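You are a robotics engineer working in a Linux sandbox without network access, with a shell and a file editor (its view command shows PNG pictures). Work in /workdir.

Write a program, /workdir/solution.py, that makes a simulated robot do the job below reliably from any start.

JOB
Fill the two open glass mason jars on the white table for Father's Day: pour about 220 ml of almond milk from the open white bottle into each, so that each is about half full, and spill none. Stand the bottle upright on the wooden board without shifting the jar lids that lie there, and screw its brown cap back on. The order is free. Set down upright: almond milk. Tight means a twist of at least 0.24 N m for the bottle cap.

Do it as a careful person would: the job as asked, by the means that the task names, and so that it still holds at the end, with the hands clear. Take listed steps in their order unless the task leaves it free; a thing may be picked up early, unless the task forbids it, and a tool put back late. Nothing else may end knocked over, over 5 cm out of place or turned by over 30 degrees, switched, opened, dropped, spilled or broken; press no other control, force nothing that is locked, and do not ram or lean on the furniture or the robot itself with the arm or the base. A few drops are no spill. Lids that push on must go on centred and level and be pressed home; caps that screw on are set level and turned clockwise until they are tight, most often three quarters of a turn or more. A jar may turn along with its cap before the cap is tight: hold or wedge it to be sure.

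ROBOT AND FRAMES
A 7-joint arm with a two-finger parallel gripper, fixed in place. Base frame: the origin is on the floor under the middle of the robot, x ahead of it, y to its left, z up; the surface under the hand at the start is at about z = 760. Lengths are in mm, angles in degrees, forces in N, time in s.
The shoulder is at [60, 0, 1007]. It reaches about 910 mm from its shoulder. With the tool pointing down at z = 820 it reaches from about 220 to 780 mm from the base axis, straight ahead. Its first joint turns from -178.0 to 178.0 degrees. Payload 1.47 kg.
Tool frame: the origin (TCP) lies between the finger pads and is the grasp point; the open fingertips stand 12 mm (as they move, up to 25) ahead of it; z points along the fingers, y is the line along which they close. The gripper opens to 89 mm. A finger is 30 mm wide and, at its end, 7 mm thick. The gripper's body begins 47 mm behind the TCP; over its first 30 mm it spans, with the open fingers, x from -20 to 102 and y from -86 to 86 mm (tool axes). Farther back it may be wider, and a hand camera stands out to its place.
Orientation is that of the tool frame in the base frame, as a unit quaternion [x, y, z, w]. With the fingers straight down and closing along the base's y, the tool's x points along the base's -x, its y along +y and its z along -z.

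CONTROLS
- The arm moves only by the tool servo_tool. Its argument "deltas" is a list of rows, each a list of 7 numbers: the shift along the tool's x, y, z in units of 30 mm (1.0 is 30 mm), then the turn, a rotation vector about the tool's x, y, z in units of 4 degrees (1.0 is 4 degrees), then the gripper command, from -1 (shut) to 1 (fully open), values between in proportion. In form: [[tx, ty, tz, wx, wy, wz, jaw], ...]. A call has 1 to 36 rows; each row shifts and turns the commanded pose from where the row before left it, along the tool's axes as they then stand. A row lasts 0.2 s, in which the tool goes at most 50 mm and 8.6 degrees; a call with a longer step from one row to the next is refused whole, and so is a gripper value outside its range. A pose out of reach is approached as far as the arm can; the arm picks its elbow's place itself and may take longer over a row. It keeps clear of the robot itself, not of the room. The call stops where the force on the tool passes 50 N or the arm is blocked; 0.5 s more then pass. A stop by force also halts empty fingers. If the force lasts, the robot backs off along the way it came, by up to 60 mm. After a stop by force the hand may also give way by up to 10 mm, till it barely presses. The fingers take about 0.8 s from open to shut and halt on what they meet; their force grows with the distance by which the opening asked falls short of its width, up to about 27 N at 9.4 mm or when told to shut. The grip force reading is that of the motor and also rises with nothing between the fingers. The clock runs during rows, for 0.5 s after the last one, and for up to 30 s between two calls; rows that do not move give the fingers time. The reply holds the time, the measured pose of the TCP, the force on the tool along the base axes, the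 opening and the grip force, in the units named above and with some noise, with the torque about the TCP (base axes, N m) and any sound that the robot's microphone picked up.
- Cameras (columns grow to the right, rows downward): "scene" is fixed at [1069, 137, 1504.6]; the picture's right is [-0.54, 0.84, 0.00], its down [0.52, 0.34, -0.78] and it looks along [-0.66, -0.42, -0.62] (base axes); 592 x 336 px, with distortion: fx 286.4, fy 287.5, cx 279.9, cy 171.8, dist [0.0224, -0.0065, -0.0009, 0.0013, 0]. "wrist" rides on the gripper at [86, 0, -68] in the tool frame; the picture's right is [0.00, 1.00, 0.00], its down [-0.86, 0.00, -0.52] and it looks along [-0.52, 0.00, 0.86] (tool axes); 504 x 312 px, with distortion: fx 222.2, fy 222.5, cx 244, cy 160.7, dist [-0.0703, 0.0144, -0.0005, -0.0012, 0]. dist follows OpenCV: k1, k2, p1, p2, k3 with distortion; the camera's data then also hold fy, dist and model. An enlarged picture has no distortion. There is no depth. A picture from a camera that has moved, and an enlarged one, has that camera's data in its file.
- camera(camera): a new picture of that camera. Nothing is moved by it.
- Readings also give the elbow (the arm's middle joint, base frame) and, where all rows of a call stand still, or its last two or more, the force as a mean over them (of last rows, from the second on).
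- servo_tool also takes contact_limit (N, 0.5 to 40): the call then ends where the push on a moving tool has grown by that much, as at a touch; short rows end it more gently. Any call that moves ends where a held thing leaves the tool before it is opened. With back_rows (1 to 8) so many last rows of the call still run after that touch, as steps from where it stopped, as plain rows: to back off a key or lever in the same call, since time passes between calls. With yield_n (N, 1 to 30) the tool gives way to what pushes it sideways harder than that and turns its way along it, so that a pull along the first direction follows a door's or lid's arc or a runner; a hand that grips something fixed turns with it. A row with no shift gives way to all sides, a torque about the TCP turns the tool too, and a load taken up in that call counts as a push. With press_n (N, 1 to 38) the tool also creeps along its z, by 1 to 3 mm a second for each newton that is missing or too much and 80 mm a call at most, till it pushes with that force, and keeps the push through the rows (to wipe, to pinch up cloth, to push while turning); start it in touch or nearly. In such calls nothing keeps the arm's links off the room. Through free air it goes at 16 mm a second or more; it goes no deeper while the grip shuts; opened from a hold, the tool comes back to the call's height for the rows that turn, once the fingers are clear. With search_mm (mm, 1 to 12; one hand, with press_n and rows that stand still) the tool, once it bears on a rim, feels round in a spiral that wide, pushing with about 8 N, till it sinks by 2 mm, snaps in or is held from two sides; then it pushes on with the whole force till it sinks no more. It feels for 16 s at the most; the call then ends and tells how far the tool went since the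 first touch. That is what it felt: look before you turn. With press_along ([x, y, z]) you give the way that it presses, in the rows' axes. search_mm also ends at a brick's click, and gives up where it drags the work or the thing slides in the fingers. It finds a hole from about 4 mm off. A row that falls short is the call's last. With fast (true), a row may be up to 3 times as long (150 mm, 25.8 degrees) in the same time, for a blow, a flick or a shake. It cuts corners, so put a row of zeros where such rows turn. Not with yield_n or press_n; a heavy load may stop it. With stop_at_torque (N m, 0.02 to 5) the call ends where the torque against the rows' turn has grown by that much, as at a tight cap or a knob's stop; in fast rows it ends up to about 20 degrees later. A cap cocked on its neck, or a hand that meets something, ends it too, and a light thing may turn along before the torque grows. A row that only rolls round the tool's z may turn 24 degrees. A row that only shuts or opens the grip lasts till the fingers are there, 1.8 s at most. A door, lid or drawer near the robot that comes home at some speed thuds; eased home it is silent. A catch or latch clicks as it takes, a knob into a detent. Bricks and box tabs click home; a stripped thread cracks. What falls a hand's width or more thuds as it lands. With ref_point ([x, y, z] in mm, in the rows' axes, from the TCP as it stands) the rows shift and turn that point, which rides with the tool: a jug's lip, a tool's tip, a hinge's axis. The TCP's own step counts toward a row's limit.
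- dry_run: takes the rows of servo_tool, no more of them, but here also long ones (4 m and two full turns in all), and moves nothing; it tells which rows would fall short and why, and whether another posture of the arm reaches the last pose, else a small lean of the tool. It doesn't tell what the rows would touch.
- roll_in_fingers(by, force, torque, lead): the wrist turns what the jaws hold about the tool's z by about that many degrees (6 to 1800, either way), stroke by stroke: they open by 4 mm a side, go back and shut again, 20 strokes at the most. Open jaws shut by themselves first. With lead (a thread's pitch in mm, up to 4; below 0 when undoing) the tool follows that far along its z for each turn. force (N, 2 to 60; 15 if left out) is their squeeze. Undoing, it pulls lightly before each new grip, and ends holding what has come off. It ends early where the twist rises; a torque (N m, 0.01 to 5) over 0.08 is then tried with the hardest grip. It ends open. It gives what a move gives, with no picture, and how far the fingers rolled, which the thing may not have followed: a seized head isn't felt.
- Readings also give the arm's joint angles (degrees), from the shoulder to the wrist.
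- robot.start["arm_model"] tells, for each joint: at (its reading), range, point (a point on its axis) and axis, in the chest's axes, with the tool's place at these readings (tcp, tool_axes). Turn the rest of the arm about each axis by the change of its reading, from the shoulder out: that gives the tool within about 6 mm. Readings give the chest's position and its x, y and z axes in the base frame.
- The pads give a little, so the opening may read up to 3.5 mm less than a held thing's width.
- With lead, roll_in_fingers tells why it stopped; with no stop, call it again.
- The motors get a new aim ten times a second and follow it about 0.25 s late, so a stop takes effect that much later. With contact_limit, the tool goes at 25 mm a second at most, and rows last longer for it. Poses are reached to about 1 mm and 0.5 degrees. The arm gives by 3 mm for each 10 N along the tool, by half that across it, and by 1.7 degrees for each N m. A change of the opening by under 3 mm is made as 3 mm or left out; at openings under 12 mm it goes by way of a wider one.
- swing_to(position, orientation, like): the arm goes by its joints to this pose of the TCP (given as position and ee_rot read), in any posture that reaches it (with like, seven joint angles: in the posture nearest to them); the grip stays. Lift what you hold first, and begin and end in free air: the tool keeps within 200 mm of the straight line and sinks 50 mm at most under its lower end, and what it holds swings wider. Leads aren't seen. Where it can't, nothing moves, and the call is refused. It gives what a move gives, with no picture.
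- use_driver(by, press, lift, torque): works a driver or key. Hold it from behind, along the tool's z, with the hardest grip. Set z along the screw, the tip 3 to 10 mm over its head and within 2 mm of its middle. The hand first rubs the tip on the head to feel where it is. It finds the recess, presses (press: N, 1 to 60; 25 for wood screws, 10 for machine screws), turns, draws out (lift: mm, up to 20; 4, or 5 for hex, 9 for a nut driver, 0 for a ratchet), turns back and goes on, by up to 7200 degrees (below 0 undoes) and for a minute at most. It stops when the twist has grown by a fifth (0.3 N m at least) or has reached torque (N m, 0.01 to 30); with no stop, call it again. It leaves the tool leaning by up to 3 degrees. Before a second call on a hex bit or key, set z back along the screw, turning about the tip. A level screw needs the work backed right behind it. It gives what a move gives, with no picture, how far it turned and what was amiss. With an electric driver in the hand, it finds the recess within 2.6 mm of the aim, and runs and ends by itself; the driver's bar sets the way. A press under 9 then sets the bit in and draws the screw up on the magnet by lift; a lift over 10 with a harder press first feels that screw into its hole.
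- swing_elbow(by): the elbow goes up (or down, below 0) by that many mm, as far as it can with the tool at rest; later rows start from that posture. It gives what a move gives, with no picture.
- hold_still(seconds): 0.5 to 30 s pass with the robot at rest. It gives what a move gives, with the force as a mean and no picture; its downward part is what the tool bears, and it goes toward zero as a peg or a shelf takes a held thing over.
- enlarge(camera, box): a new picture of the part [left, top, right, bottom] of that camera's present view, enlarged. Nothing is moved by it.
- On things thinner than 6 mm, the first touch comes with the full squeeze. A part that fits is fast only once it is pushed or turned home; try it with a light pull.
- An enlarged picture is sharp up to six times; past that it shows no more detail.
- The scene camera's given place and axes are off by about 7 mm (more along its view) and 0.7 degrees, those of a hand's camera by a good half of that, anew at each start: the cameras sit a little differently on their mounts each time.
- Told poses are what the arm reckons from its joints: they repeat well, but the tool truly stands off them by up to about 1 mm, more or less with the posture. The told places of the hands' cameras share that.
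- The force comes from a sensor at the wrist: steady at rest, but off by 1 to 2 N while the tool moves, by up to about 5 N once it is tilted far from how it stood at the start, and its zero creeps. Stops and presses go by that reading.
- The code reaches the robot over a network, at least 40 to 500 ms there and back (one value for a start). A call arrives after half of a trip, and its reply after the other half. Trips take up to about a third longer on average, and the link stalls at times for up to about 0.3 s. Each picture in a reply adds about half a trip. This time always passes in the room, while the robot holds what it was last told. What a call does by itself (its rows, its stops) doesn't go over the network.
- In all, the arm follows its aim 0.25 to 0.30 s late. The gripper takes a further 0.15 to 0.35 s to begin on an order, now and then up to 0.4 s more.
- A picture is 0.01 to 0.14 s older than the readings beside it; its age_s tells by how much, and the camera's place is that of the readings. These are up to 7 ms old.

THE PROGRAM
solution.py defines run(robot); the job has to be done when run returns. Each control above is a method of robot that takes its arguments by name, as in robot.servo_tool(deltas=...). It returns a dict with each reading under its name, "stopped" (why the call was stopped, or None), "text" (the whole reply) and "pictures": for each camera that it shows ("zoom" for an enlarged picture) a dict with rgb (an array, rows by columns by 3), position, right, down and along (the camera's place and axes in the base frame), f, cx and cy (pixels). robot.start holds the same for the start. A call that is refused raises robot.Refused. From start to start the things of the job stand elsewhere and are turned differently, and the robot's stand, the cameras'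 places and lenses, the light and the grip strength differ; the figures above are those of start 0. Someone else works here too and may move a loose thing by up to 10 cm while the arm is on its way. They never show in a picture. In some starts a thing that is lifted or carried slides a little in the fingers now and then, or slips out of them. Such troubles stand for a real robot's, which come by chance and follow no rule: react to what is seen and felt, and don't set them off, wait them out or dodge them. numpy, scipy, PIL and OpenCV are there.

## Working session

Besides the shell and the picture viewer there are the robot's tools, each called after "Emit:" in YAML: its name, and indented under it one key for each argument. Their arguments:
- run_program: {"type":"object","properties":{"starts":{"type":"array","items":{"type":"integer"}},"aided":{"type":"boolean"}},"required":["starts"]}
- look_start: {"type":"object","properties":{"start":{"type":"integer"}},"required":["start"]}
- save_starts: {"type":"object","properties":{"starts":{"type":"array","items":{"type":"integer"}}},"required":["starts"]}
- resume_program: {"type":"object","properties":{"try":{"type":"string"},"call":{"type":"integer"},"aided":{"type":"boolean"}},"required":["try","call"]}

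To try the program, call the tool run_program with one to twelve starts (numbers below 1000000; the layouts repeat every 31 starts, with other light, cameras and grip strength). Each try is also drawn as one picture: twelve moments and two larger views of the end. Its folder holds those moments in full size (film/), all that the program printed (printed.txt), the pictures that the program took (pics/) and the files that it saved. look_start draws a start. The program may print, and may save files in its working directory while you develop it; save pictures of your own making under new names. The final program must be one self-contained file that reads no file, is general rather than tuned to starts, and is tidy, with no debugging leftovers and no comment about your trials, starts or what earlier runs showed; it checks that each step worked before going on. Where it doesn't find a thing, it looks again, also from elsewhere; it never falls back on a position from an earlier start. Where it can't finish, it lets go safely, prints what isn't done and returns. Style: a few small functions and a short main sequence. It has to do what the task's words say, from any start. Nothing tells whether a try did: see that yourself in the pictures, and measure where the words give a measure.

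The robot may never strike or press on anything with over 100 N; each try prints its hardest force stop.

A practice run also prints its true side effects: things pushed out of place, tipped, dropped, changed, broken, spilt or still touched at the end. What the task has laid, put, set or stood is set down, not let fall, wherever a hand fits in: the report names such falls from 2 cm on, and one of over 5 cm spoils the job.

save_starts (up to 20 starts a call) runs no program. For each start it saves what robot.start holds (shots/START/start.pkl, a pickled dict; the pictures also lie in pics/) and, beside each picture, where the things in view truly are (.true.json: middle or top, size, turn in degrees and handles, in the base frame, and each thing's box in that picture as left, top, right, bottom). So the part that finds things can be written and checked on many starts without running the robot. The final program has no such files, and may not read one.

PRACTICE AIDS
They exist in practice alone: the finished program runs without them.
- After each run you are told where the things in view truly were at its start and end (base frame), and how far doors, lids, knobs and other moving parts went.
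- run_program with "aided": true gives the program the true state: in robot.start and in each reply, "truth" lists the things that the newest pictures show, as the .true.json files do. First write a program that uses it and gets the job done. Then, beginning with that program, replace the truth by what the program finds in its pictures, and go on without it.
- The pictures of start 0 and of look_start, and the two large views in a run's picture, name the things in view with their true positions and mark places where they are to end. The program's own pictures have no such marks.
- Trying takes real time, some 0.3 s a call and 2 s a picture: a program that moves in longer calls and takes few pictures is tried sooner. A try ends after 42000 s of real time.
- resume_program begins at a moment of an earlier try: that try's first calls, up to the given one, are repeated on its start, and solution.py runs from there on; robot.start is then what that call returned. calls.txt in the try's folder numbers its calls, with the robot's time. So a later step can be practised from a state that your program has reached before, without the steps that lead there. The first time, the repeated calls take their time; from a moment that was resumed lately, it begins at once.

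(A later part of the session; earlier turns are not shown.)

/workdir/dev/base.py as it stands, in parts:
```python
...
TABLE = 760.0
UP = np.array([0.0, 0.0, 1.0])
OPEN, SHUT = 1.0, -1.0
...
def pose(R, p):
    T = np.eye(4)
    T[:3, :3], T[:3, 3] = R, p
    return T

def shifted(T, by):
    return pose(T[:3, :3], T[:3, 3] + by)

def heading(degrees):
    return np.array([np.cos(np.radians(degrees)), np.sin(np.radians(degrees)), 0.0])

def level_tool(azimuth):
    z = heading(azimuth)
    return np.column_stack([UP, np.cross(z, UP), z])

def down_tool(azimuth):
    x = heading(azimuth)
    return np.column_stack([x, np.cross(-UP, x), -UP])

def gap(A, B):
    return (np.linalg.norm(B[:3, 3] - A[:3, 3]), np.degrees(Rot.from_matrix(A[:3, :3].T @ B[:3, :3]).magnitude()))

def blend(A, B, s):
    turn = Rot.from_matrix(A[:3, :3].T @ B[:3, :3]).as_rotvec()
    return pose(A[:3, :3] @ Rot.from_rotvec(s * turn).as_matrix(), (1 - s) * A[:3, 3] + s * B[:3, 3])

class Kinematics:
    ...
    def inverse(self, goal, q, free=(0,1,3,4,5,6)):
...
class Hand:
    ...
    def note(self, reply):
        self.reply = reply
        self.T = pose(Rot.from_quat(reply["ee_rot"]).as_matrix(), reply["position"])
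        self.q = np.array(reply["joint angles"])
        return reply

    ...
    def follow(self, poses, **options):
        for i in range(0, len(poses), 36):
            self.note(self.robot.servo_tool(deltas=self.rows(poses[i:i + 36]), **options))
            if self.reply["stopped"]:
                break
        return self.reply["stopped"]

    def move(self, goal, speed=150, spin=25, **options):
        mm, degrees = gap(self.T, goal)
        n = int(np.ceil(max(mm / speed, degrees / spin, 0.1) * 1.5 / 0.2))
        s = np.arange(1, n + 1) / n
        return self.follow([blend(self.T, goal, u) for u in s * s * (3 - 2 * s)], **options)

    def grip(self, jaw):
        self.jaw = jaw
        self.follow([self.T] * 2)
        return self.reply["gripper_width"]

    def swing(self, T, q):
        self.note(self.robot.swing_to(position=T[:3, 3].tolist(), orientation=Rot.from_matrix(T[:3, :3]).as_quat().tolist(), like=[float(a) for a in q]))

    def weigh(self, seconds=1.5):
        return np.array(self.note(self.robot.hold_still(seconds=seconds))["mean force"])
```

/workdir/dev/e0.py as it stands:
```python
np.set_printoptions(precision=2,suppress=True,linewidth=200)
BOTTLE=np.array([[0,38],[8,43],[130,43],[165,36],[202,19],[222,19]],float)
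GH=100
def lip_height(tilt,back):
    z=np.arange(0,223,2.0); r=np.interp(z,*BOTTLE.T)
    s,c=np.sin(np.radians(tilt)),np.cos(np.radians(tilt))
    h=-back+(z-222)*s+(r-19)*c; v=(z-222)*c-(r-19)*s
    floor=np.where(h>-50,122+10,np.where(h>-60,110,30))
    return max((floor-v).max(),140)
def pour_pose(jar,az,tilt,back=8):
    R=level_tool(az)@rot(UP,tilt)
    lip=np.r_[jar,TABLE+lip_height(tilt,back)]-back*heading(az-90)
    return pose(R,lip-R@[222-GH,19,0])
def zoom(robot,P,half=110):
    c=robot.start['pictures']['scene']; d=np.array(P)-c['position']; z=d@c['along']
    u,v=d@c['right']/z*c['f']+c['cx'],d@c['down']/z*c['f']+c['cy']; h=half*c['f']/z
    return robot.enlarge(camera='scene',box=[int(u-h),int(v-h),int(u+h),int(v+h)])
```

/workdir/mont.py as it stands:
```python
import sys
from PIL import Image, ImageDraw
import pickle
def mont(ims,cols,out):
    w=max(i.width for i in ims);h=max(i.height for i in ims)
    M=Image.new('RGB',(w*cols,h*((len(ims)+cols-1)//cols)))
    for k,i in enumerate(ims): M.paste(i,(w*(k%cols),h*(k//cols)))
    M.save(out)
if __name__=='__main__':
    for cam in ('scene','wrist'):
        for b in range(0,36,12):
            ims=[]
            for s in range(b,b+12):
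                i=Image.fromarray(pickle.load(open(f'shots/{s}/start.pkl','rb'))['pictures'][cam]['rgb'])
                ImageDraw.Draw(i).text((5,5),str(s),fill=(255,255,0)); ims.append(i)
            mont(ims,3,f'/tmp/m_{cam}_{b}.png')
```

Emit:
resume_program:
  try: "004_start0"
  call: 62
  aided: true

```text
start 0: the program ran to its end; ended at 262 s after 129 calls; force stops 0; side effects: milk tipped; milk is still touched; picture: runs/006_start0/film.png
truly, at the start (base frame, mm): original almond milk bottle middle [154.0, -590.0, 871.0], turned 49.0 degrees; mason jar middle [334.0, -551.0, 821.0], turned -38.0 degrees; mason jar middle [483.0, -440.0, 821.0], turned -173.0 degrees; backing board top [728.0, -177.0, 793.0], turned -135.0 degrees; bottle cap middle [85.0, -438.0, 768.0], turned -135.0 degrees
truly, at the end (base frame, mm): original almond milk bottle middle [324.0, -445.0, 894.0], turned 75.0 degrees; mason jar middle [334.0, -551.0, 821.0], turned -38.0 degrees; mason jar middle [483.0, -440.0, 821.0], turned -173.0 degrees; backing board top [728.0, -177.0, 793.0], turned -135.0 degrees; clippers handle middle [433.0, -575.0, 765.0], turned to 20.0 degrees (shut 0.0, open 20.0); wire clippers middle [451.0, -608.0, 765.0], turned 25.0 degrees; bottle cap middle [85.0, -438.0, 768.0], turned -135.0 degrees; centre punch middle [332.0, -682.0, 765.0], turned -60.0 degrees; screw band middle [627.0, -368.0, 801.0], turned -60.0 degrees; pilot-holed jar lid middle [627.0, -368.0, 796.0], turned -60.0 degrees; paper straw middle [573.0, -705.0, 859.0], turned 65.0 degrees; paper straw middle [549.0, -727.0, 858.0], turned 159.0 degrees; screw band middle [619.0, -230.0, 801.0], turned -74.0 degrees; drilled jar lid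 middle [619.0, -230.0, 796.0], turned -74.0 degrees; straw glass middle [573.0, -728.0, 813.0], turned -135.0 degrees; drill chuck middle [705.0, -430.0, 796.0], turned to -0.0 degrees (shut 0.0, open 360.0)
truly, parts that move: clippers handle turns from 0 (shut) to 20 (open) degrees: 20 at the start, 20 to 20 on the way, 20 at the end; drill chuck turns from 0 (shut) to 360 (open) degrees: -0 at the start, -0 to -0 on the way, -0 at the end
full 58 58.1 140.8 [-6.72 -6.69 -6.69 -6.69 -6.72 -6.75] -6.71 [-0.15, -0.03, -0.06] 77.1 []
full 60 59.8 148.4 [-6.39 -6.41 -6.38 -6.34 -6.34 -6.36] -6.37 [-0.16, 0.03, -0.1] 77.1 []
full 62 62.0 156.0 [-6.34 -6.35 -6.37 -6.38 -6.45 -6.42] -6.38 [-0.16, 0.02, -0.04] 77.1 []
full 64 64.1 163.6 [-6.47 -6.45 -6.44 -6.44 -6.44 -6.41] -6.44 [-0.17, 0.01, -0.12] 77.7 []
full 66 65.9 171.2 [-6.47 -6.45 -6.5  -6.49 -6.5  -6.49] -6.48 [-0.16, -0.01, -0.05] 77.7 []
full 68 68.0 179.0 [-6.76 -6.77 -6.75 -6.76 -6.74 -6.75] -6.76 [-0.14, -0.02, -0.08] 77.7 []
full 70 69.8 186.7 [-6.69 -6.67 -6.7  -6.7  -6.74 -6.7 ] -6.7 [-0.15, -0.07, -0.07] 77.7 []
full 72 72.0 194.3 [-6.63 -6.61 -6.65 -6.64 -6.64 -6.65] -6.64 [-0.15, -0.02, -0.09] 77.7 []
full 74 74.0 202.2 [-6.46 -6.44 -6.42 -6.45 -6.46 -6.46] -6.45 [-0.15, 0.01, -0.09] 77.7 []
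full 76 76.1 209.8 [-6.51 -6.52 -6.52 -6.52 -6.54 -6.53] -6.52 [-0.13, 0.01, -0.1] 77.7 []
full 78 78.0 217.5 [-6.81 -6.83 -6.83 -6.81 -6.85 -6.85] -6.83 [-0.12, -0.06, -0.05] 77.7 []
full 80 80.0 225.2 [-6.47 -6.44 -6.4  -6.37 -6.35 -6.32] -6.39 [-0.12, 0.0, -0.1] 77.7 []
full 82 82.0 232.8 [-6.35 -6.24 -6.19 -6.14 -6.03 -5.98] -6.16 [-0.08, -0.01, -0.12] 77.7 []
full 84 84.0 240.5 [-5.49 -5.34 -5.22 -5.17 -5.13 -5.11] -5.24 [-0.08, -0.02, -0.1] 77.1 []
full 86 86.1 248.2 [-5.04 -4.91 -4.81 -4.75 -4.69 -4.63] -4.8 [-0.06, -0.05, -0.07] 77.1 []
full 88 87.8 255.8 [-4.23 -4.1  -4.02 -3.95 -3.92 -3.87] -4.01 [-0.05, 0.02, -0.08] 77.1 []
[{'name': 'original almond milk bottle', 'centre': [322.0, -430.0, 919.0], 'size': [86.0, 86.0, 222.0], 'yaw': 15.0, 'tilt': 88, 'foot_top_z': [862.0, 976.0]}, {'name': 'mason jar', 'centre': [334.0, -551.0, 821.0], 'size': [76.0, 76.0, 122.0], 'yaw': -38.0, 'tilt': 0, 'foot_top_z': [760.0, 882.0]}, {'name': 'mason jar', 'centre': [483.0, -440.0, 821.0], 'size': [76.0, 76.0, 122.0], 'yaw': -173.0, 'tilt': 0, 'foot_top_z': [760.0, 882.0]}]
[ 2.48  0.6  -4.04]
```

```bash
cd /workdir; python3 -c "
from mont import mont
from PIL import Image
import glob
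f=sorted(glob.glob('runs/006_start0/pics/*.png'))[-9:]
ims=[Image.open(x) for x in f]; print(f)
mont(ims,3,'/tmp/a.png')"
```

```text
['runs/006_start0/pics/169_zoom.png', 'runs/006_start0/pics/178_zoom.png', 'runs/006_start0/pics/186_zoom.png', 'runs/006_start0/pics/195_zoom.png', 'runs/006_start0/pics/203_zoom.png', 'runs/006_start0/pics/212_zoom.png', 'runs/006_start0/pics/221_zoom.png', 'runs/006_start0/pics/222_wrist.png', 'runs/006_start0/pics/225_zoom.png']
```

View /tmp/a.png

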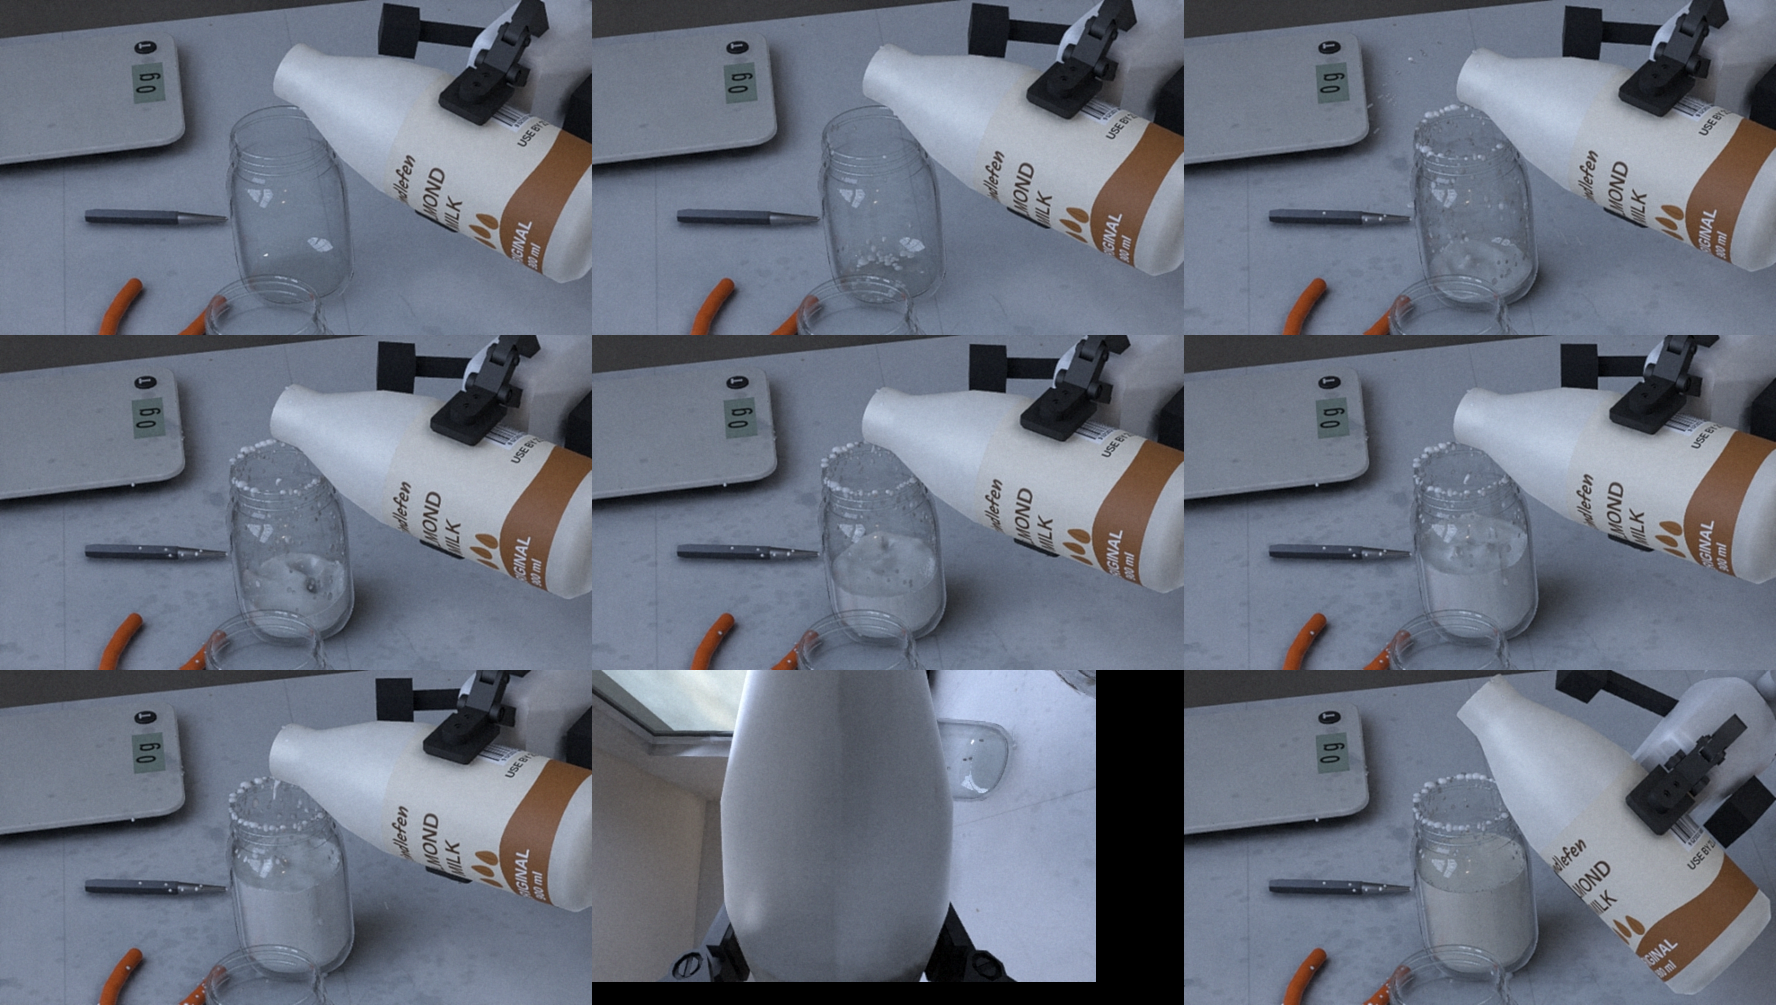

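```bash
cd /workdir; python3 -c "
import cv2,numpy as np
ims=[cv2.imread(f'runs/006_start0/pics/{n}_zoom.png') for n in (178,186,225)]
ims=[cv2.resize(np.clip((i[:,100:420].astype(float)-40)*2,0,255).astype(np.uint8),None,fx=1.8,fy=1.8,interpolation=cv2.INTER_CUBIC) for i in ims]
cv2.imwrite('/tmp/a.png',np.hstack(ims))
P=np.array([[0,37],[8,42],[130,42],[165,35],[202,18],[222,18]],float)
z=np.arange(1,222,1.0)+.5; r=np.interp(z,*P.T)
print('cap',(np.pi*r*r).sum()/1e3)
for t in range(60,102,2):
    s,c=np.sin(np.radians(t)),np.cos(np.radians(t))
    y=np.clip(((222-z)*c/s-18)/r,-1,1)
    A=r*r*(np.pi/2+np.arcsin(y)+y*np.sqrt(1-y*y))
    print(t,round(A.sum()/1e3),end='; ')
"; ls runs/006_start0/film
```

```text
cap 979.2011795895478
60 909; 62 895; 64 879; 66 860; 68 837; 70 809; 72 775; 74 731; 76 677; 78 614; 80 548; 82 479; 84 410; 86 342; 88 276; 90 212; 92 153; 94 100; 96 57; 98 29; 100 14; 00_133s.png
01_133s.png
02_148s.png
03_157s.png
04_166s.png
05_175s.png
06_194s.png
07_206s.png
08_216s.png
09_229s.png
10_255s.png
11_262s.png
```

View /tmp/a.png

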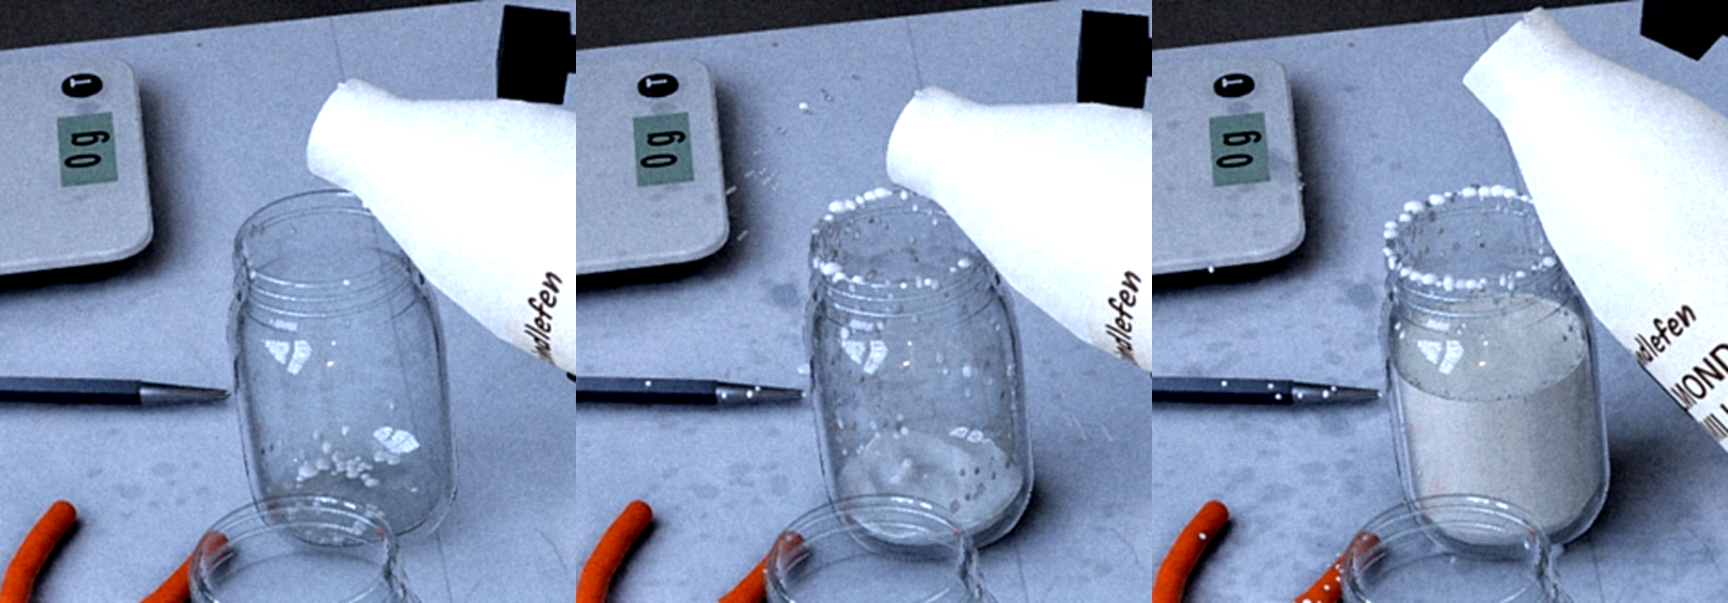

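```bash
cd /workdir/dev; cat > e3.py <<'E'
def run(robot):
    H=Hand(robot); H.jaw=SHUT
    robot.start['pictures']=robot.camera(camera='scene')['pictures']
    jar=np.array([334,-551.]); rad=lambda p: np.degrees(np.arctan2(p[1],p[0]-60)); az=rad(jar)+70
    H.move(pour_pose(jar,az,70,BACK),speed=60,spin=12)
    zoom(robot,[*jar,830],130)
    print('w0',H.weigh(1)[2],H.reply['time_s'])
    for t in STEPS:
        T=pour_pose(jar,az,t,BACK); t0=H.reply['time_s']
        n=max(1,int(gap(H.T,T)[1]/3))
        H.follow([blend(H.T,T,(i+1)/n) for i in range(n)]); t1=H.reply['time_s']
        f=np.array([(H.weigh(0.5)[2],H.reply['time_s']) for i in range(3)]); print(t,round(np.degrees(np.arccos(H.T[2,0])),1),t0,t1,f.ravel())
    zoom(robot,[*jar,830],130)
    H.move(pour_pose(jar,az,60,BACK),speed=100,spin=30)
    print(H.weigh(2))
    zoom(robot,[*jar,830],130)
E
cat base.py e0.py e3.py > ../solution.py; echo "BACK=8;STEPS=(84,86,88)" >> ../solution.py
cat > ../last.py <<'E'
import sys,glob,cv2,numpy as np
d=sorted(glob.glob('/workdir/runs/*'))[-int(sys.argv[2]) if len(sys.argv)>2 else -1]
f=sorted(glob.glob(d+'/pics/*zoom.png'))[-int(sys.argv[1]):]
ims=[cv2.imread(x) for x in f]
ims=[cv2.resize(np.clip((i[:,100:490].astype(float)-40)*2,0,255).astype(np.uint8),None,fx=1.3,fy=1.3,interpolation=cv2.INTER_CUBIC) for i in ims]
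cv2.imwrite('/tmp/a.png',np.hstack(ims))
E
```

```text
(no output)
```

Emit:
resume_program:
  try: "004_start0"
  call: 62

```text
start 0: the program ran to its end; ended at 155 s after 20 calls; force stops 0; side effects: milk tipped; milk is still touched; picture: runs/007_start0/film.png
truly, at the start (base frame, mm): original almond milk bottle middle [154.0, -590.0, 871.0], turned 49.0 degrees; mason jar middle [334.0, -551.0, 821.0], turned -38.0 degrees; mason jar middle [483.0, -440.0, 821.0], turned -173.0 degrees; backing board top [728.0, -177.0, 793.0], turned -135.0 degrees; bottle cap middle [85.0, -438.0, 768.0], turned -135.0 degrees
truly, at the end (base frame, mm): original almond milk bottle middle [323.0, -436.0, 896.0], turned 69.0 degrees; mason jar middle [334.0, -551.0, 821.0], turned -38.0 degrees; mason jar middle [483.0, -440.0, 821.0], turned -173.0 degrees; backing board top [728.0, -177.0, 793.0], turned -135.0 degrees; clippers handle middle [433.0, -575.0, 765.0], turned to 20.0 degrees (shut 0.0, open 20.0); wire clippers middle [451.0, -608.0, 765.0], turned 25.0 degrees; bottle cap middle [85.0, -438.0, 768.0], turned -135.0 degrees; centre punch middle [332.0, -682.0, 765.0], turned -60.0 degrees; screw band middle [627.0, -368.0, 801.0], turned -60.0 degrees; pilot-holed jar lid middle [627.0, -368.0, 796.0], turned -60.0 degrees; screw band middle [619.0, -230.0, 801.0], turned -74.0 degrees; drilled jar lid middle [619.0, -230.0, 796.0], turned -74.0 degrees; paper straw middle [573.0, -705.0, 859.0], turned 65.0 degrees; paper straw middle [549.0, -727.0, 858.0], turned 159.0 degrees; drill chuck middle [705.0, -430.0, 796.0], turned to -0.0 degrees (shut 0.0, open 360.0); straw glass middle [573.0, -728.0, 813.0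], turned -135.0 degrees
truly, parts that move: kitchen scale tare button slides from 0 (shut) to 2 (open) mm: -0 at the start, -0 to -0 on the way, -0 at the end; clippers handle turns from 0 (shut) to 20 (open) degrees: 20 at the start, 20 to 20 on the way, 20 at the end; drill chuck turns from 0 (shut) to 360 (open) degrees: -0 at the start, -0 to -0 on the way, -0 at the end; drill speed switch slides from 0 (shut) to 9 (open) mm: 0 at the start, 0 to 0 on the way, 0 at the end
w0 -6.39 137.3
84 83.8 137.3 138.7 [ -6.08 139.8   -5.81 140.8   -5.61 141.9 ]
86 85.9 141.9 142.7 [ -5.19 143.8   -4.95 144.8   -4.77 145.9 ]
88 88.3 145.9 146.7 [ -4.45 147.8   -4.22 148.8   -4.09 149.9 ]
[ 2.24  1.1  -3.99]
```

```bash
cd /workdir; python3 last.py 3
```

```text
(no output)
```

View /tmp/a.png

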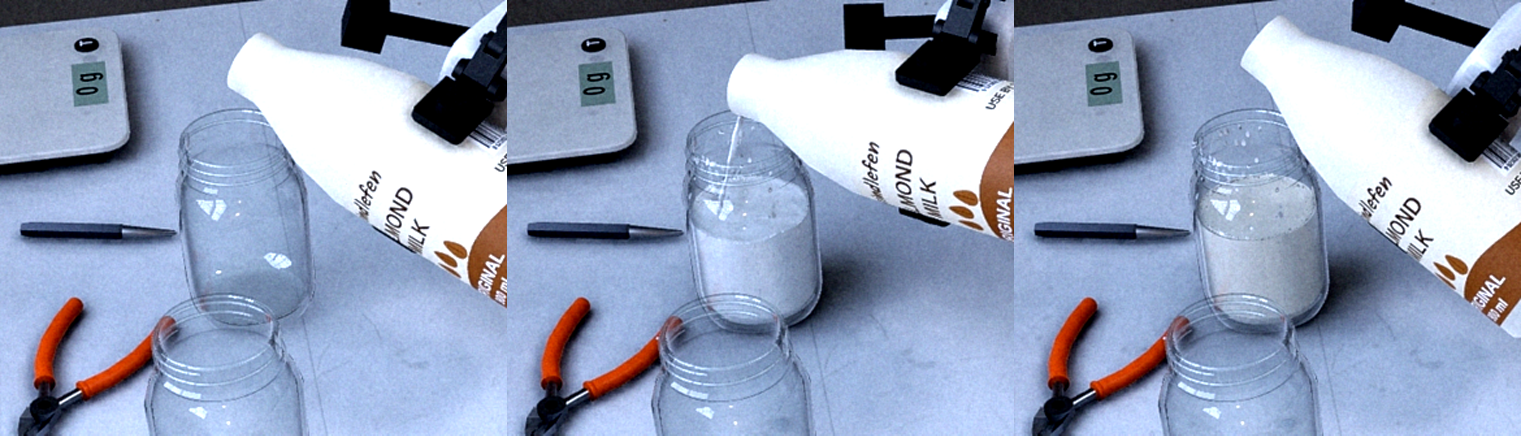

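```bash
cd /workdir/dev; tail -2 ../runs/007_start0/calls.txt; cat > e4.py <<'E'
def say(H,tag):
    r=H.reply; print(tag,r['time_s'],H.T[:3,3],'F',r.get('mean force',r['force']),'M',r['moment'],'w',r['gripper_width'],'q7',H.q[6],r['stopped'],[l for l in r['text'].split('\n') if l.split(':')[0] not in ('time_s','position','ee_rot','force','mean force','moment','gripper_width','grip_force','joint angles','elbow','chest position','chest axes',"joints allow a turn about the tool's z of")])
def run(robot):
    H=Hand(robot); H.jaw=SHUT
    robot.start['pictures']=robot.camera(camera='scene')['pictures']
    jar=np.array([334,-551.]); rad=lambda p: np.degrees(np.arctan2(p[1],p[0]-60)); az=rad(jar)+70
    T=pour_pose(jar,az,30); H.move(T,speed=60,spin=20)
    H.move(pose(level_tool(az),[*T[:2,3],TABLE+GH+160]),speed=100)
    b=np.array([150,-560.]); az=rad(b)+55; G=pose(level_tool(az),np.r_[b,TABLE+GH])
    H.move(shifted(G,160*UP)); H.move(shifted(G,12*UP)); H.weigh(); say(H,'above')
    H.move(shifted(G,-8*UP),speed=6,contact_limit=3); say(H,'down'); H.weigh(); say(H,'rest')
    H.grip(OPEN); say(H,'open')
    H.move(shifted(G,90*UP),speed=40); H.move(shifted(G,90*UP-70*heading(az))); H.move(shifted(G,260*UP-70*heading(az)))
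    print(robot.camera(camera='scene')['truth'][0])
    cap=np.array([85,-438.]); az=rad(cap)+180
    C=pose(down_tool(az),np.r_[cap,TABLE+25])
    P=shifted(C,300*UP); q=H.kin.inverse(P,[rad(cap),0,0,90,0,90,170]); 
    az=rad(cap)+90; C=pose(down_tool(az),np.r_[cap,TABLE+25]); P=shifted(C,300*UP); q=H.kin.inverse(P,[rad(cap),0,0,90,0,90,-90]); print(q)
    H.swing(P,q); say(H,'swung'); print(H.q)
    H.move(shifted(C,60*UP)); print(H.grip(2*56/89-1))
    H.move(shifted(C,-15*UP),speed=20,contact_limit=3); say(H,'table')
    H.move(C); H.grip(SHUT); say(H,'cap'); robot.camera(camera='wrist')
    H.move(shifted(C,280*UP)); robot.camera(camera='wrist')
    N=pose(down_tool(rad(b)+150),np.r_[b,TABLE+222+25])
    H.move(shifted(N,30*UP)); H.move(shifted(N,8*UP)); H.weigh(); say(H,'over'); robot.camera(camera='wrist'); zoom(robot,[*b,980],70)
    H.move(shifted(N,-18*UP),speed=6,contact_limit=5); say(H,'touch'); H.weigh(); say(H,'rest'); zoom(robot,[*b,980],70)
    for i in range(10):
        rows=[[0,0,0,0,0,0,-1]]*(10 if i==0 else 1)+[[0,0,0,0,0,1.5,-1]]*5
        H.note(robot.servo_tool(deltas=rows,press_n=20,stop_at_torque=0.35)); say(H,'turn')
        if H.reply['stopped']: break
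    zoom(robot,[*b,900],130)
    print(robot.camera(camera='scene')['truth'])
E
cat base.py e0.py e4.py > ../solution.py
```

```text
81 154.8 s hold_still
82 154.8 s enlarge
```

Emit:
resume_program:
  try: "007_start0"
  call: 82
  aided: true

```text
start 0: the program ran to its end; ended at 236 s after 42 calls; force stops 0; side effects: milk/cap is still touched; picture: runs/008_start0/film.png
truly, at the start (base frame, mm): original almond milk bottle middle [154.0, -590.0, 871.0], turned 49.0 degrees; mason jar middle [334.0, -551.0, 821.0], turned -38.0 degrees; mason jar middle [483.0, -440.0, 821.0], turned -173.0 degrees; backing board top [728.0, -177.0, 793.0], turned -135.0 degrees; bottle cap middle [85.0, -438.0, 768.0], turned -135.0 degrees
truly, at the end (base frame, mm): original almond milk bottle middle [151.0, -564.0, 871.0], turned 22.0 degrees; mason jar middle [334.0, -551.0, 821.0], turned -38.0 degrees; mason jar middle [483.0, -440.0, 821.0], turned -173.0 degrees; backing board top [728.0, -177.0, 793.0], turned -135.0 degrees; bottle cap middle [151.0, -565.0, 977.0], turned -6.0 degrees; centre punch middle [332.0, -682.0, 765.0], turned -60.0 degrees; kitchen scale tare button middle [173.0, -837.0, 779.0], slid to -0.0 (shut 0.0, open 2.0); clippers handle middle [433.0, -575.0, 765.0], turned to 20.0 degrees (shut 0.0, open 20.0); wire clippers middle [451.0, -608.0, 765.0], turned 25.0 degrees; kitchen scale middle [272.0, -859.0, 769.0], turned -135.0 degrees
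truly, parts that move: clippers handle turns from 0 (shut) to 20 (open) degrees: 20 at the start, 20 to 20 on the way, 20 at the end; drill chuck turns from 0 (shut) to 360 (open) degrees: -0 at the start, -0 to -0 on the way, -0 at the end; kitchen scale tare button slides from 0 (shut) to 2 (open) mm: -0 at the start, -0 to -0 on the way, -0 at the end
7 -151.3 None []
turn 218.9 [ 152.8 -563.1 1007.3] F [2.0, -0.1, 20.1] M [-0.13, -0.23, 0.03] w 44.7 q7 -122.3 None []
turn 220.7 [ 150.9 -563.8 1006.9] F [0.1, -2.4, 19.3] M [-0.15, -0.23, 0.02] w 44.7 q7 -93.4 None []
turn 222.9 [ 150.3 -561.7  993.8] F [-0.2, -1.6, 7.0] M [0.0, -0.07, 0.01] w 44.7 q7 -64.0 None []
turn 224.7 [ 150.4 -564.   993.3] F [0.6, -2.3, 19.7] M [0.18, -0.23, 0.04] w 44.7 q7 -35.2 None []
turn 226.5 [ 150.2 -564.4  992.8] F [0.5, -3.3, 19.4] M [-0.01, 0.02, 0.03] w 44.7 q7 -6.0 None []
turn 228.3 [ 150.4 -564.6  992.2] F [0.5, -2.9, 19.4] M [0.06, 0.09, 0.03] w 44.7 q7 23.1 None []
turn 230.1 [ 150.3 -564.4  992. ] F [0.6, -2.9, 21.1] M [0.17, 0.13, 0.04] w 44.7 q7 52.0 None []
turn 231.9 [ 150.2 -564.6  991.7] F [0.4, -3.6, 18.8] M [0.09, 0.08, 0.05] w 44.7 q7 80.5 None []
turn 233.7 [ 150.4 -564.9  991.3] F [0.6, -3.6, 20.2] M [-0.11, -0.12, 0.03] w 44.7 q7 108.9 None []
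turn 235.5 [ 150.3 -564.7  990.6] F [0.7, -2.4, 19.9] M [-0.15, 0.01, 0.01] w 44.7 q7 137.3 None []
[{'name': 'original almond milk bottle', 'centre': [151.0, -564.0, 871.0], 'size': [86.0, 86.0, 222.0], 'yaw': 22.0, 'tilt': 0, 'foot_top_z': [760.0, 982.0]}, {'name': 'mason jar', 'centre': [334.0, -551.0, 821.0], 'size': [76.0, 76.0, 122.0], 'yaw': -38.0, 'tilt': 0, 'foot_top_z': [760.0, 882.0]}, {'name': 'mason jar', 'centre': [483.0, -440.0, 821.0], 'size': [76.0, 76.0, 122.0], 'yaw': -173.0, 'tilt': 0, 'foot_top_z': [760.0, 882.0]}, {'name': 'backing board', 'top': [728.0, -177.0, 793.0], 'size': [260.0, 220.0], 'yaw': -135.0}, {'name': 'bottle cap', 'centre': [151.0, -565.0, 977.0], 'size': [45.0, 45.0, 17.0], 'yaw': -6.0, 'tilt': 0, 'foot_top_z': [969.0, 986.0]}, {'name': 'centre punch', 'centre': [332.0, -682.0, 765.0], 'size': [102.0, 10.0, 11.0], 'yaw': -60.0, 'tilt': 30, 'foot_top_z': [758.0, 772.0]}, {'name': 'kitchen scale tare button', 'centre': [173.0, -837.0, 779.0], 'handles': [[173.0, -837.0, 781.0]], 'moves': 'slides', 'axis': [0.0, 0.0, -1.0], 'now': -0.0, 'shut_open': [0.0, 2.0]}, {'name': 'clippers handle', 'centre': [433.0, -575.0, 765.0], 'moves': 'turns', 'axis': [0.0, 0.0, -1.0], 'pivot': [484.0, -583.0, 765.0], 'now': 20.0, 'shut_open': [0.0, 20.0]}, {'name': 'wire clippers', 'centre': [451.0, -608.0, 765.0], 'size': [129.0, 33.0, 13.0], 'yaw': 25.0, 'tilt': 0, 'foot_top_z': [759.0, 772.0]}, {'name': 'kitchen scale', 'centre': [272.0, -859.0, 769.0], 'size': [170.0, 220.0, 18.0], 'yaw': -135.0, 'tilt': 0, 'foot_top_z': [760.0, 778.0]}]
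```

```bash
cd /workdir; cut -c1-330 runs/008_start0/printed.txt; cat > lastp.py <<'E'
import sys,glob
from mont import mont
from PIL import Image
d=sorted(glob.glob('/workdir/runs/*'))[-1]
f=[x for x in sorted(glob.glob(d+'/pics/*.png')) if 'scene' not in x][-int(sys.argv[1]):]
mont([Image.open(x) for x in f],3,'/tmp/a.png')
E
python3 lastp.py 6
```

```text
above 167.2 [ 149.9 -560.3  873. ] F [1.65, 1.09, -3.7] M [0.02, 0.02, -0.25] w 77.1 q7 -153.6 None []
down 170.6 [ 149.7 -560.2  865.5] F [1.7, 1.1, -3.4] M [0.02, 0.03, -0.24] w 77.1 q7 -154.3 stopped in row 14: the force on the tool changed by as much as was asked; the commanded pose now lies on the row's line, as far along as the tool got ["stopped in row 14: the force on the tool changed by as much as was asked; the commande
rest 172.7 [ 149.8 -560.4  865.7] F [1.4, 1.03, -3.8] M [0.02, 0.04, -0.18] w 77.1 q7 -154.3 None []
open 174.3 [ 149.8 -560.4  865.6] F [1.63, 1.08, -0.81] M [0.02, 0.03, -0.29] w 88.8 q7 -154.7 None []
{'name': 'original almond milk bottle', 'centre': [153.0, -562.0, 871.0], 'size': [86.0, 86.0, 222.0], 'yaw': 49.0, 'tilt': 0, 'foot_top_z': [760.0, 982.0]}
[-55.01   3.49   0.   152.46  63.88 -78.76 -14.56]
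swung 184.7 [  85.2 -438.1 1084.8] F [-0.6, 0.0, -0.1] M [0.0, -0.09, -0.01] w 88.8 q7 -89.5 None []
[-81.4  -7.8  -4.9 106.1  -0.6  81.6 -89.5]
56.1
table 194.6 [  84.6 -437.5  782.1] F [-0.4, 0.5, 1.0] M [0.0, -0.06, -0.01] w 55.5 q7 -92.7 stopped in row 24: the force on the tool changed by as much as was asked; the commanded pose now lies on the row's line, as far along as the tool got ["stopped in row 24: the force on the tool changed by as much as was asked; the commande
cap 197.3 [  85.8 -437.7  785.4] F [-0.56, 0.09, -0.06] M [-0.03, -0.08, 0.0] w 44.7 q7 -92.2 None []
over 208.6 [ 149.6 -560.  1015. ] F [-0.51, -0.1, -0.22] M [0.03, -0.07, -0.01] w 44.7 q7 -151.2 None []
touch 212.6 [ 149.8 -560.6 1007.6] F [-0.2, -0.2, 0.6] M [0.04, -0.05, -0.01] w 44.7 q7 -151.3 stopped in row 16: the force on the tool changed by as much as was asked; the commanded pose now lies on the row's line, as far along as the tool got ["stopped in row 16: the force on the tool changed by as much as was asked; the comma
rest 214.7 [ 149.7 -560.7 1007.6] F [-0.4, -0.27, 0.19] M [0.03, -0.07, -0.01] w 44.7 q7 -151.3 None []
turn 218.9 [ 152.8 -563.1 1007.3] F [2.0, -0.1, 20.1] M [-0.13, -0.23, 0.03] w 44.7 q7 -122.3 None []
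turn 220.7 [ 150.9 -563.8 1006.9] F [0.1, -2.4, 19.3] M [-0.15, -0.23, 0.02] w 44.7 q7 -93.4 None []
turn 222.9 [ 150.3 -561.7  993.8] F [-0.2, -1.6, 7.0] M [0.0, -0.07, 0.01] w 44.7 q7 -64.0 None []
turn 224.7 [ 150.4 -564.   993.3] F [0.6, -2.3, 19.7] M [0.18, -0.23, 0.04] w 44.7 q7 -35.2 None []
turn 226.5 [ 150.2 -564.4  992.8] F [0.5, -3.3, 19.4] M [-0.01, 0.02, 0.03] w 44.7 q7 -6.0 None []
turn 228.3 [ 150.4 -564.6  992.2] F [0.5, -2.9, 19.4] M [0.06, 0.09, 0.03] w 44.7 q7 23.1 None []
turn 230.1 [ 150.3 -564.4  992. ] F [0.6, -2.9, 21.1] M [0.17, 0.13, 0.04] w 44.7 q7 52.0 None []
turn 231.9 [ 150.2 -564.6  991.7] F [0.4, -3.6, 18.8] M [0.09, 0.08, 0.05] w 44.7 q7 80.5 None []
turn 233.7 [ 150.4 -564.9  991.3] F [0.6, -3.6, 20.2] M [-0.11, -0.12, 0.03] w 44.7 q7 108.9 None []
turn 235.5 [ 150.3 -564.7  990.6] F [0.7, -2.4, 19.9] M [-0.15, 0.01, 0.01] w 44.7 q7 137.3 None []
[{'name': 'original almond milk bottle', 'centre': [151.0, -564.0, 871.0], 'size': [86.0, 86.0, 222.0], 'yaw': 22.0, 'tilt': 0, 'foot_top_z': [760.0, 982.0]}, {'name': 'mason jar', 'centre': [334.0, -551.0, 821.0], 'size': [76.0, 76.0, 122.0], 'yaw': -38.0, 'tilt': 0, 'foot_top_z': [760.0, 882.0]}, {'name': 'mason jar', 'centre'
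```

View /tmp/a.png

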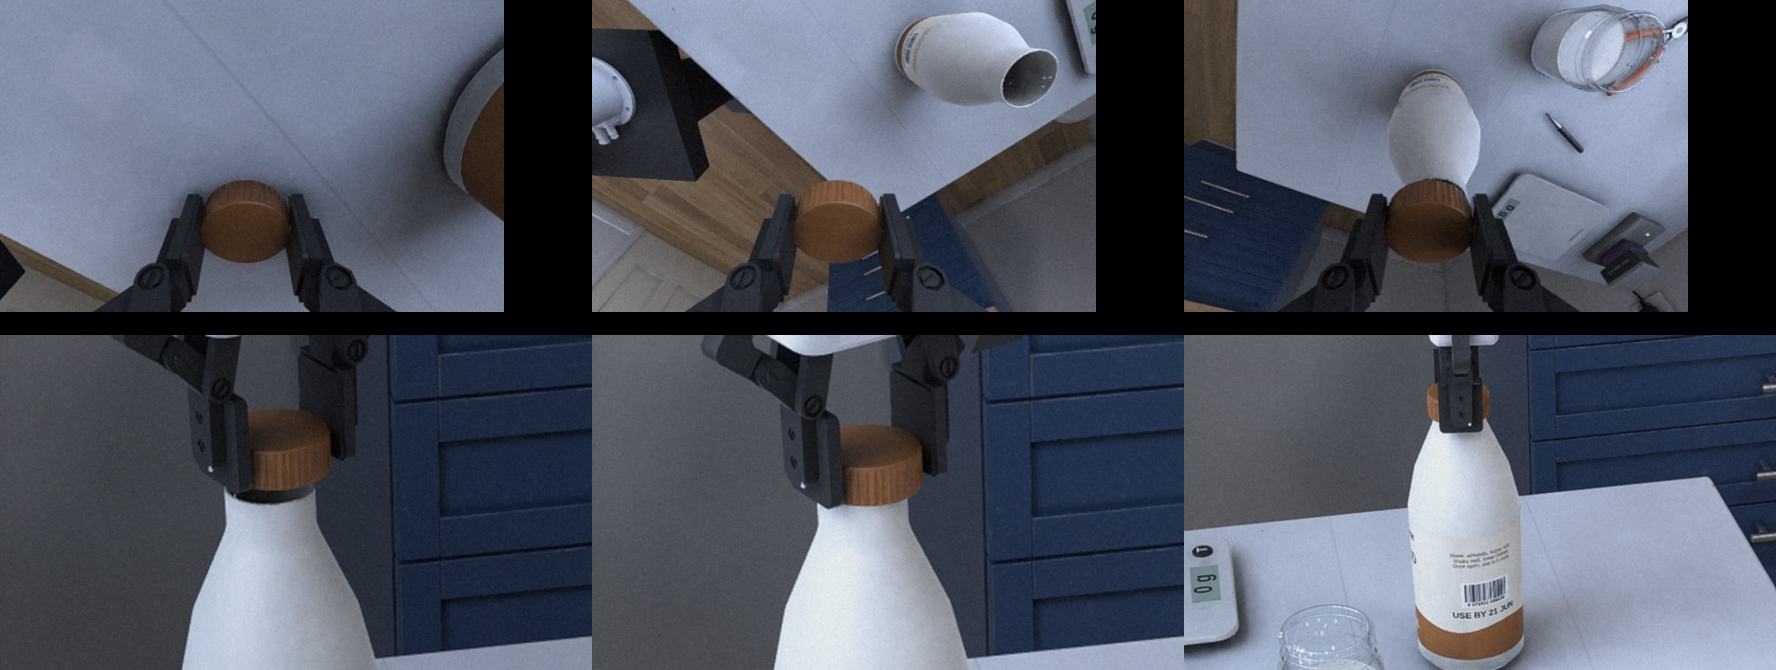

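```bash
cd /workdir/dev; cat > fit.py <<'E'
from base import *
exec(open('e0.py').read())
jar=np.array([334,-551.]); rad=lambda p: np.degrees(np.arctan2(p[1],p[0]-60)); az=rad(jar)+70
for t,c in ((55,[324,-440,895]),(60,[323,-436,896]),(88,[322,-430,919]),(50,[324,-445,894])):
    T=pour_pose(jar,az,t); print(t,T[:3,:3].T@(c-T[:3,3]))
A=[(80,225.2,[-6.47,-6.44,-6.4,-6.37,-6.35,-6.32]),(82,232.8,[-6.35,-6.24,-6.19,-6.14,-6.03,-5.98]),(84,240.5,[-5.49,-5.34,-5.22,-5.17,-5.13,-5.11]),(86.1,248.2,[-5.04,-4.91,-4.81,-4.75,-4.69,-4.63]),(87.8,255.8,[-4.23,-4.1,-4.02,-3.95,-3.92,-3.87])]
A=[(78,217.5,[-6.81,-6.83,-6.83,-6.81,-6.85,-6.85])]+A
runA=dict(sched=[(0,76)]+[p for th,t,f in A for p in ((t-6*1.06-.5-.6+.27,th-2),(t-6*1.06-.5+.27,th))],st=[([t-1.06*(5-i) for i in range(6)],f) for th,t,f in A],t0=208,w0=-6.55,w1=(-4.04,256.0))
runB=dict(sched=[(0,70),(137.4+.27,70),(138.2+.27,83.8),(142.0+.27,83.8),(142.2+.27,85.9),(146+.27,85.9),(146.2+.27,88.3)],st=[([139.8,140.8,141.9],[-6.08,-5.81,-5.61]),([143.8,144.8,145.9],[-5.19,-4.95,-4.77]),([147.8,148.8,149.9],[-4.45,-4.22,-4.09])],t0=137,w0=-6.45,w1=(-3.99,150.3))
z=np.arange(1,222,1.0)+.5; r=np.interp(z,*BOTTLE.T)-1
TT=np.arange(50,110,.5); VV=[]
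for t in TT:
    y=np.clip(((222-z)/np.tan(np.radians(t))-18)/r,-1,1); VV.append((r*r*(np.pi/2+np.arcsin(y)+y*np.sqrt(1-y*y))).sum()/1e3)
def sim(R,p):
    on,k,e,sc=p[:4]; ts=np.arange(R['t0'],R['t0']+55,.02); th=np.interp(ts,*np.array(R['sched']).T)
    room=sc*(np.interp(on,TT,VV)-np.interp(th,TT,VV)); P=0; out=[]
    for x in room: P+=.02*k*max((x-P)/100,0)**e; out.append(P)
    return ts,np.array(out)
def res(p):
    o=[]
    for R,b in ((runA,p[4]),(runB,p[5])):
        ts,P=sim(R,p)
        for t,f in R['st']:
            d=np.array(f)-(b+.0101*np.interp(np.array(t)-.35,ts,P)); o+=list((d-d.mean())/.02)+[d.mean()/.14]
        o+=[(R['w0']-b)/.1,(R['w1'][0]-b-.0101*np.interp(R['w1'][1],ts,P))/.14]
    return np.array(o)
s=least_squares(res,[78,20,1.5,1,-6.5,-6.5],diff_step=1e-4); print(s.x,np.sqrt(np.diag(np.linalg.inv(s.jac.T@s.jac))),s.fun.std()); print(s.fun.round(1))
for R in (runA,runB): ts,P=sim(R,s.x); print(np.interp(R['w1'][1],ts,P))
E
python3 fit.py
```

```text
55 [ 9.3  -0.36  2.51]
60 [ 8.95 -0.2   1.97]
88 [ 9.03 -0.39  1.65]
50 [9.29 0.15 1.95]
[78.96 25.28  1.29  0.94 -6.63 -6.48] [0.34 3.56 0.39 0.03 0.05 0.08] 0.8109527938802477
[ 1.  -0.  -0.   1.  -1.  -1.  -1.4  0.4 -0.3 -0.1 -0.1 -0.2  0.3  0.7  0.8  0.6 -1.3 -2.1  0.8  1.2 -1.  -0.3  0.7  1.8  0.4 -0.6 -2.   0.9 -0.6 -0.4 -0.  -0.4  0.1  1.3 -0.6  0.2  0.7  0.2  0.3
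 -0.9 -0.6  0.9  0.8 -0.5 -0.2  0.3 -0.  -0.1 -1.5  0.3  1.1  0.1 -0.4  1.  -0.6 -0.2  0.3 -0.2]
263.68339425789844
249.88120219813692
```

```bash
cd /workdir/dev; cat > c1.py <<'E'
import pickle
SH=np.array([60.,0])
def bearing(p): return np.degrees(np.arctan2(p[1]-SH[1],p[0]-SH[0]))
def down_at(b,r,z,j7): return pose(down_tool(b-j7),np.r_[SH+r*heading(b)[:2],z])
def zoom(robot,c,P,half):
    d=np.array(P)-c['position']; z=d@c['along']
    u,v=d@c['right']/z*c['f']+c['cx'],d@c['down']/z*c['f']+c['cy']; h=half*c['f']/z
    return robot.enlarge(camera='wrist',box=[int(u-h),int(v-h),int(u+h),int(v+h)])['pictures']['zoom']
def run(robot):
    H=Hand(robot); out=[]
    def shot(tag,P=None,half=0):
        r=robot.camera(camera='wrist'); c=r['pictures']['wrist']
        out.append(dict(tag=tag,pic=c,T=H.T.copy(),truth=r['truth'],q=H.q))
        if P is not None: out[-1]['zoom']=zoom(robot,c,P,half)
        for t in r['truth']:
            if 'centre' in t and (t['name'] in ('mason jar','bottle cap') or 'milk' in t['name']):
                k=(t['name'],tuple(t['centre']))
                if k not in seen: seen.append(k); print(tag,H.reply['time_s'],k)
    seen=[]
    T=down_at(-85,360,1200,-165); H.swing(T,H.kin.inverse(T,[-85,0,0,90,0,90,-165]))
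    for b in (-85,-60,-35,-10,15,40):
        H.move(down_at(b,360,1200,-165),speed=200); shot('survey')
    for n,c in sorted(seen,key=lambda k:-bearing(k[1])):
        r=np.linalg.norm(np.array(c[:2])-SH); top={'mason jar':882,'bottle cap':777}.get(n,982)
        H.move(down_at(bearing(c),np.clip(r-40,300,540),1080,-165),speed=200); shot(n,[*c[:2],top],{882:85,777:60,982:55}[top])
    pickle.dump(out,open('look.pkl','wb'))
E
cat base.py c1.py > ../solution.py
```

```text
(no output)
```

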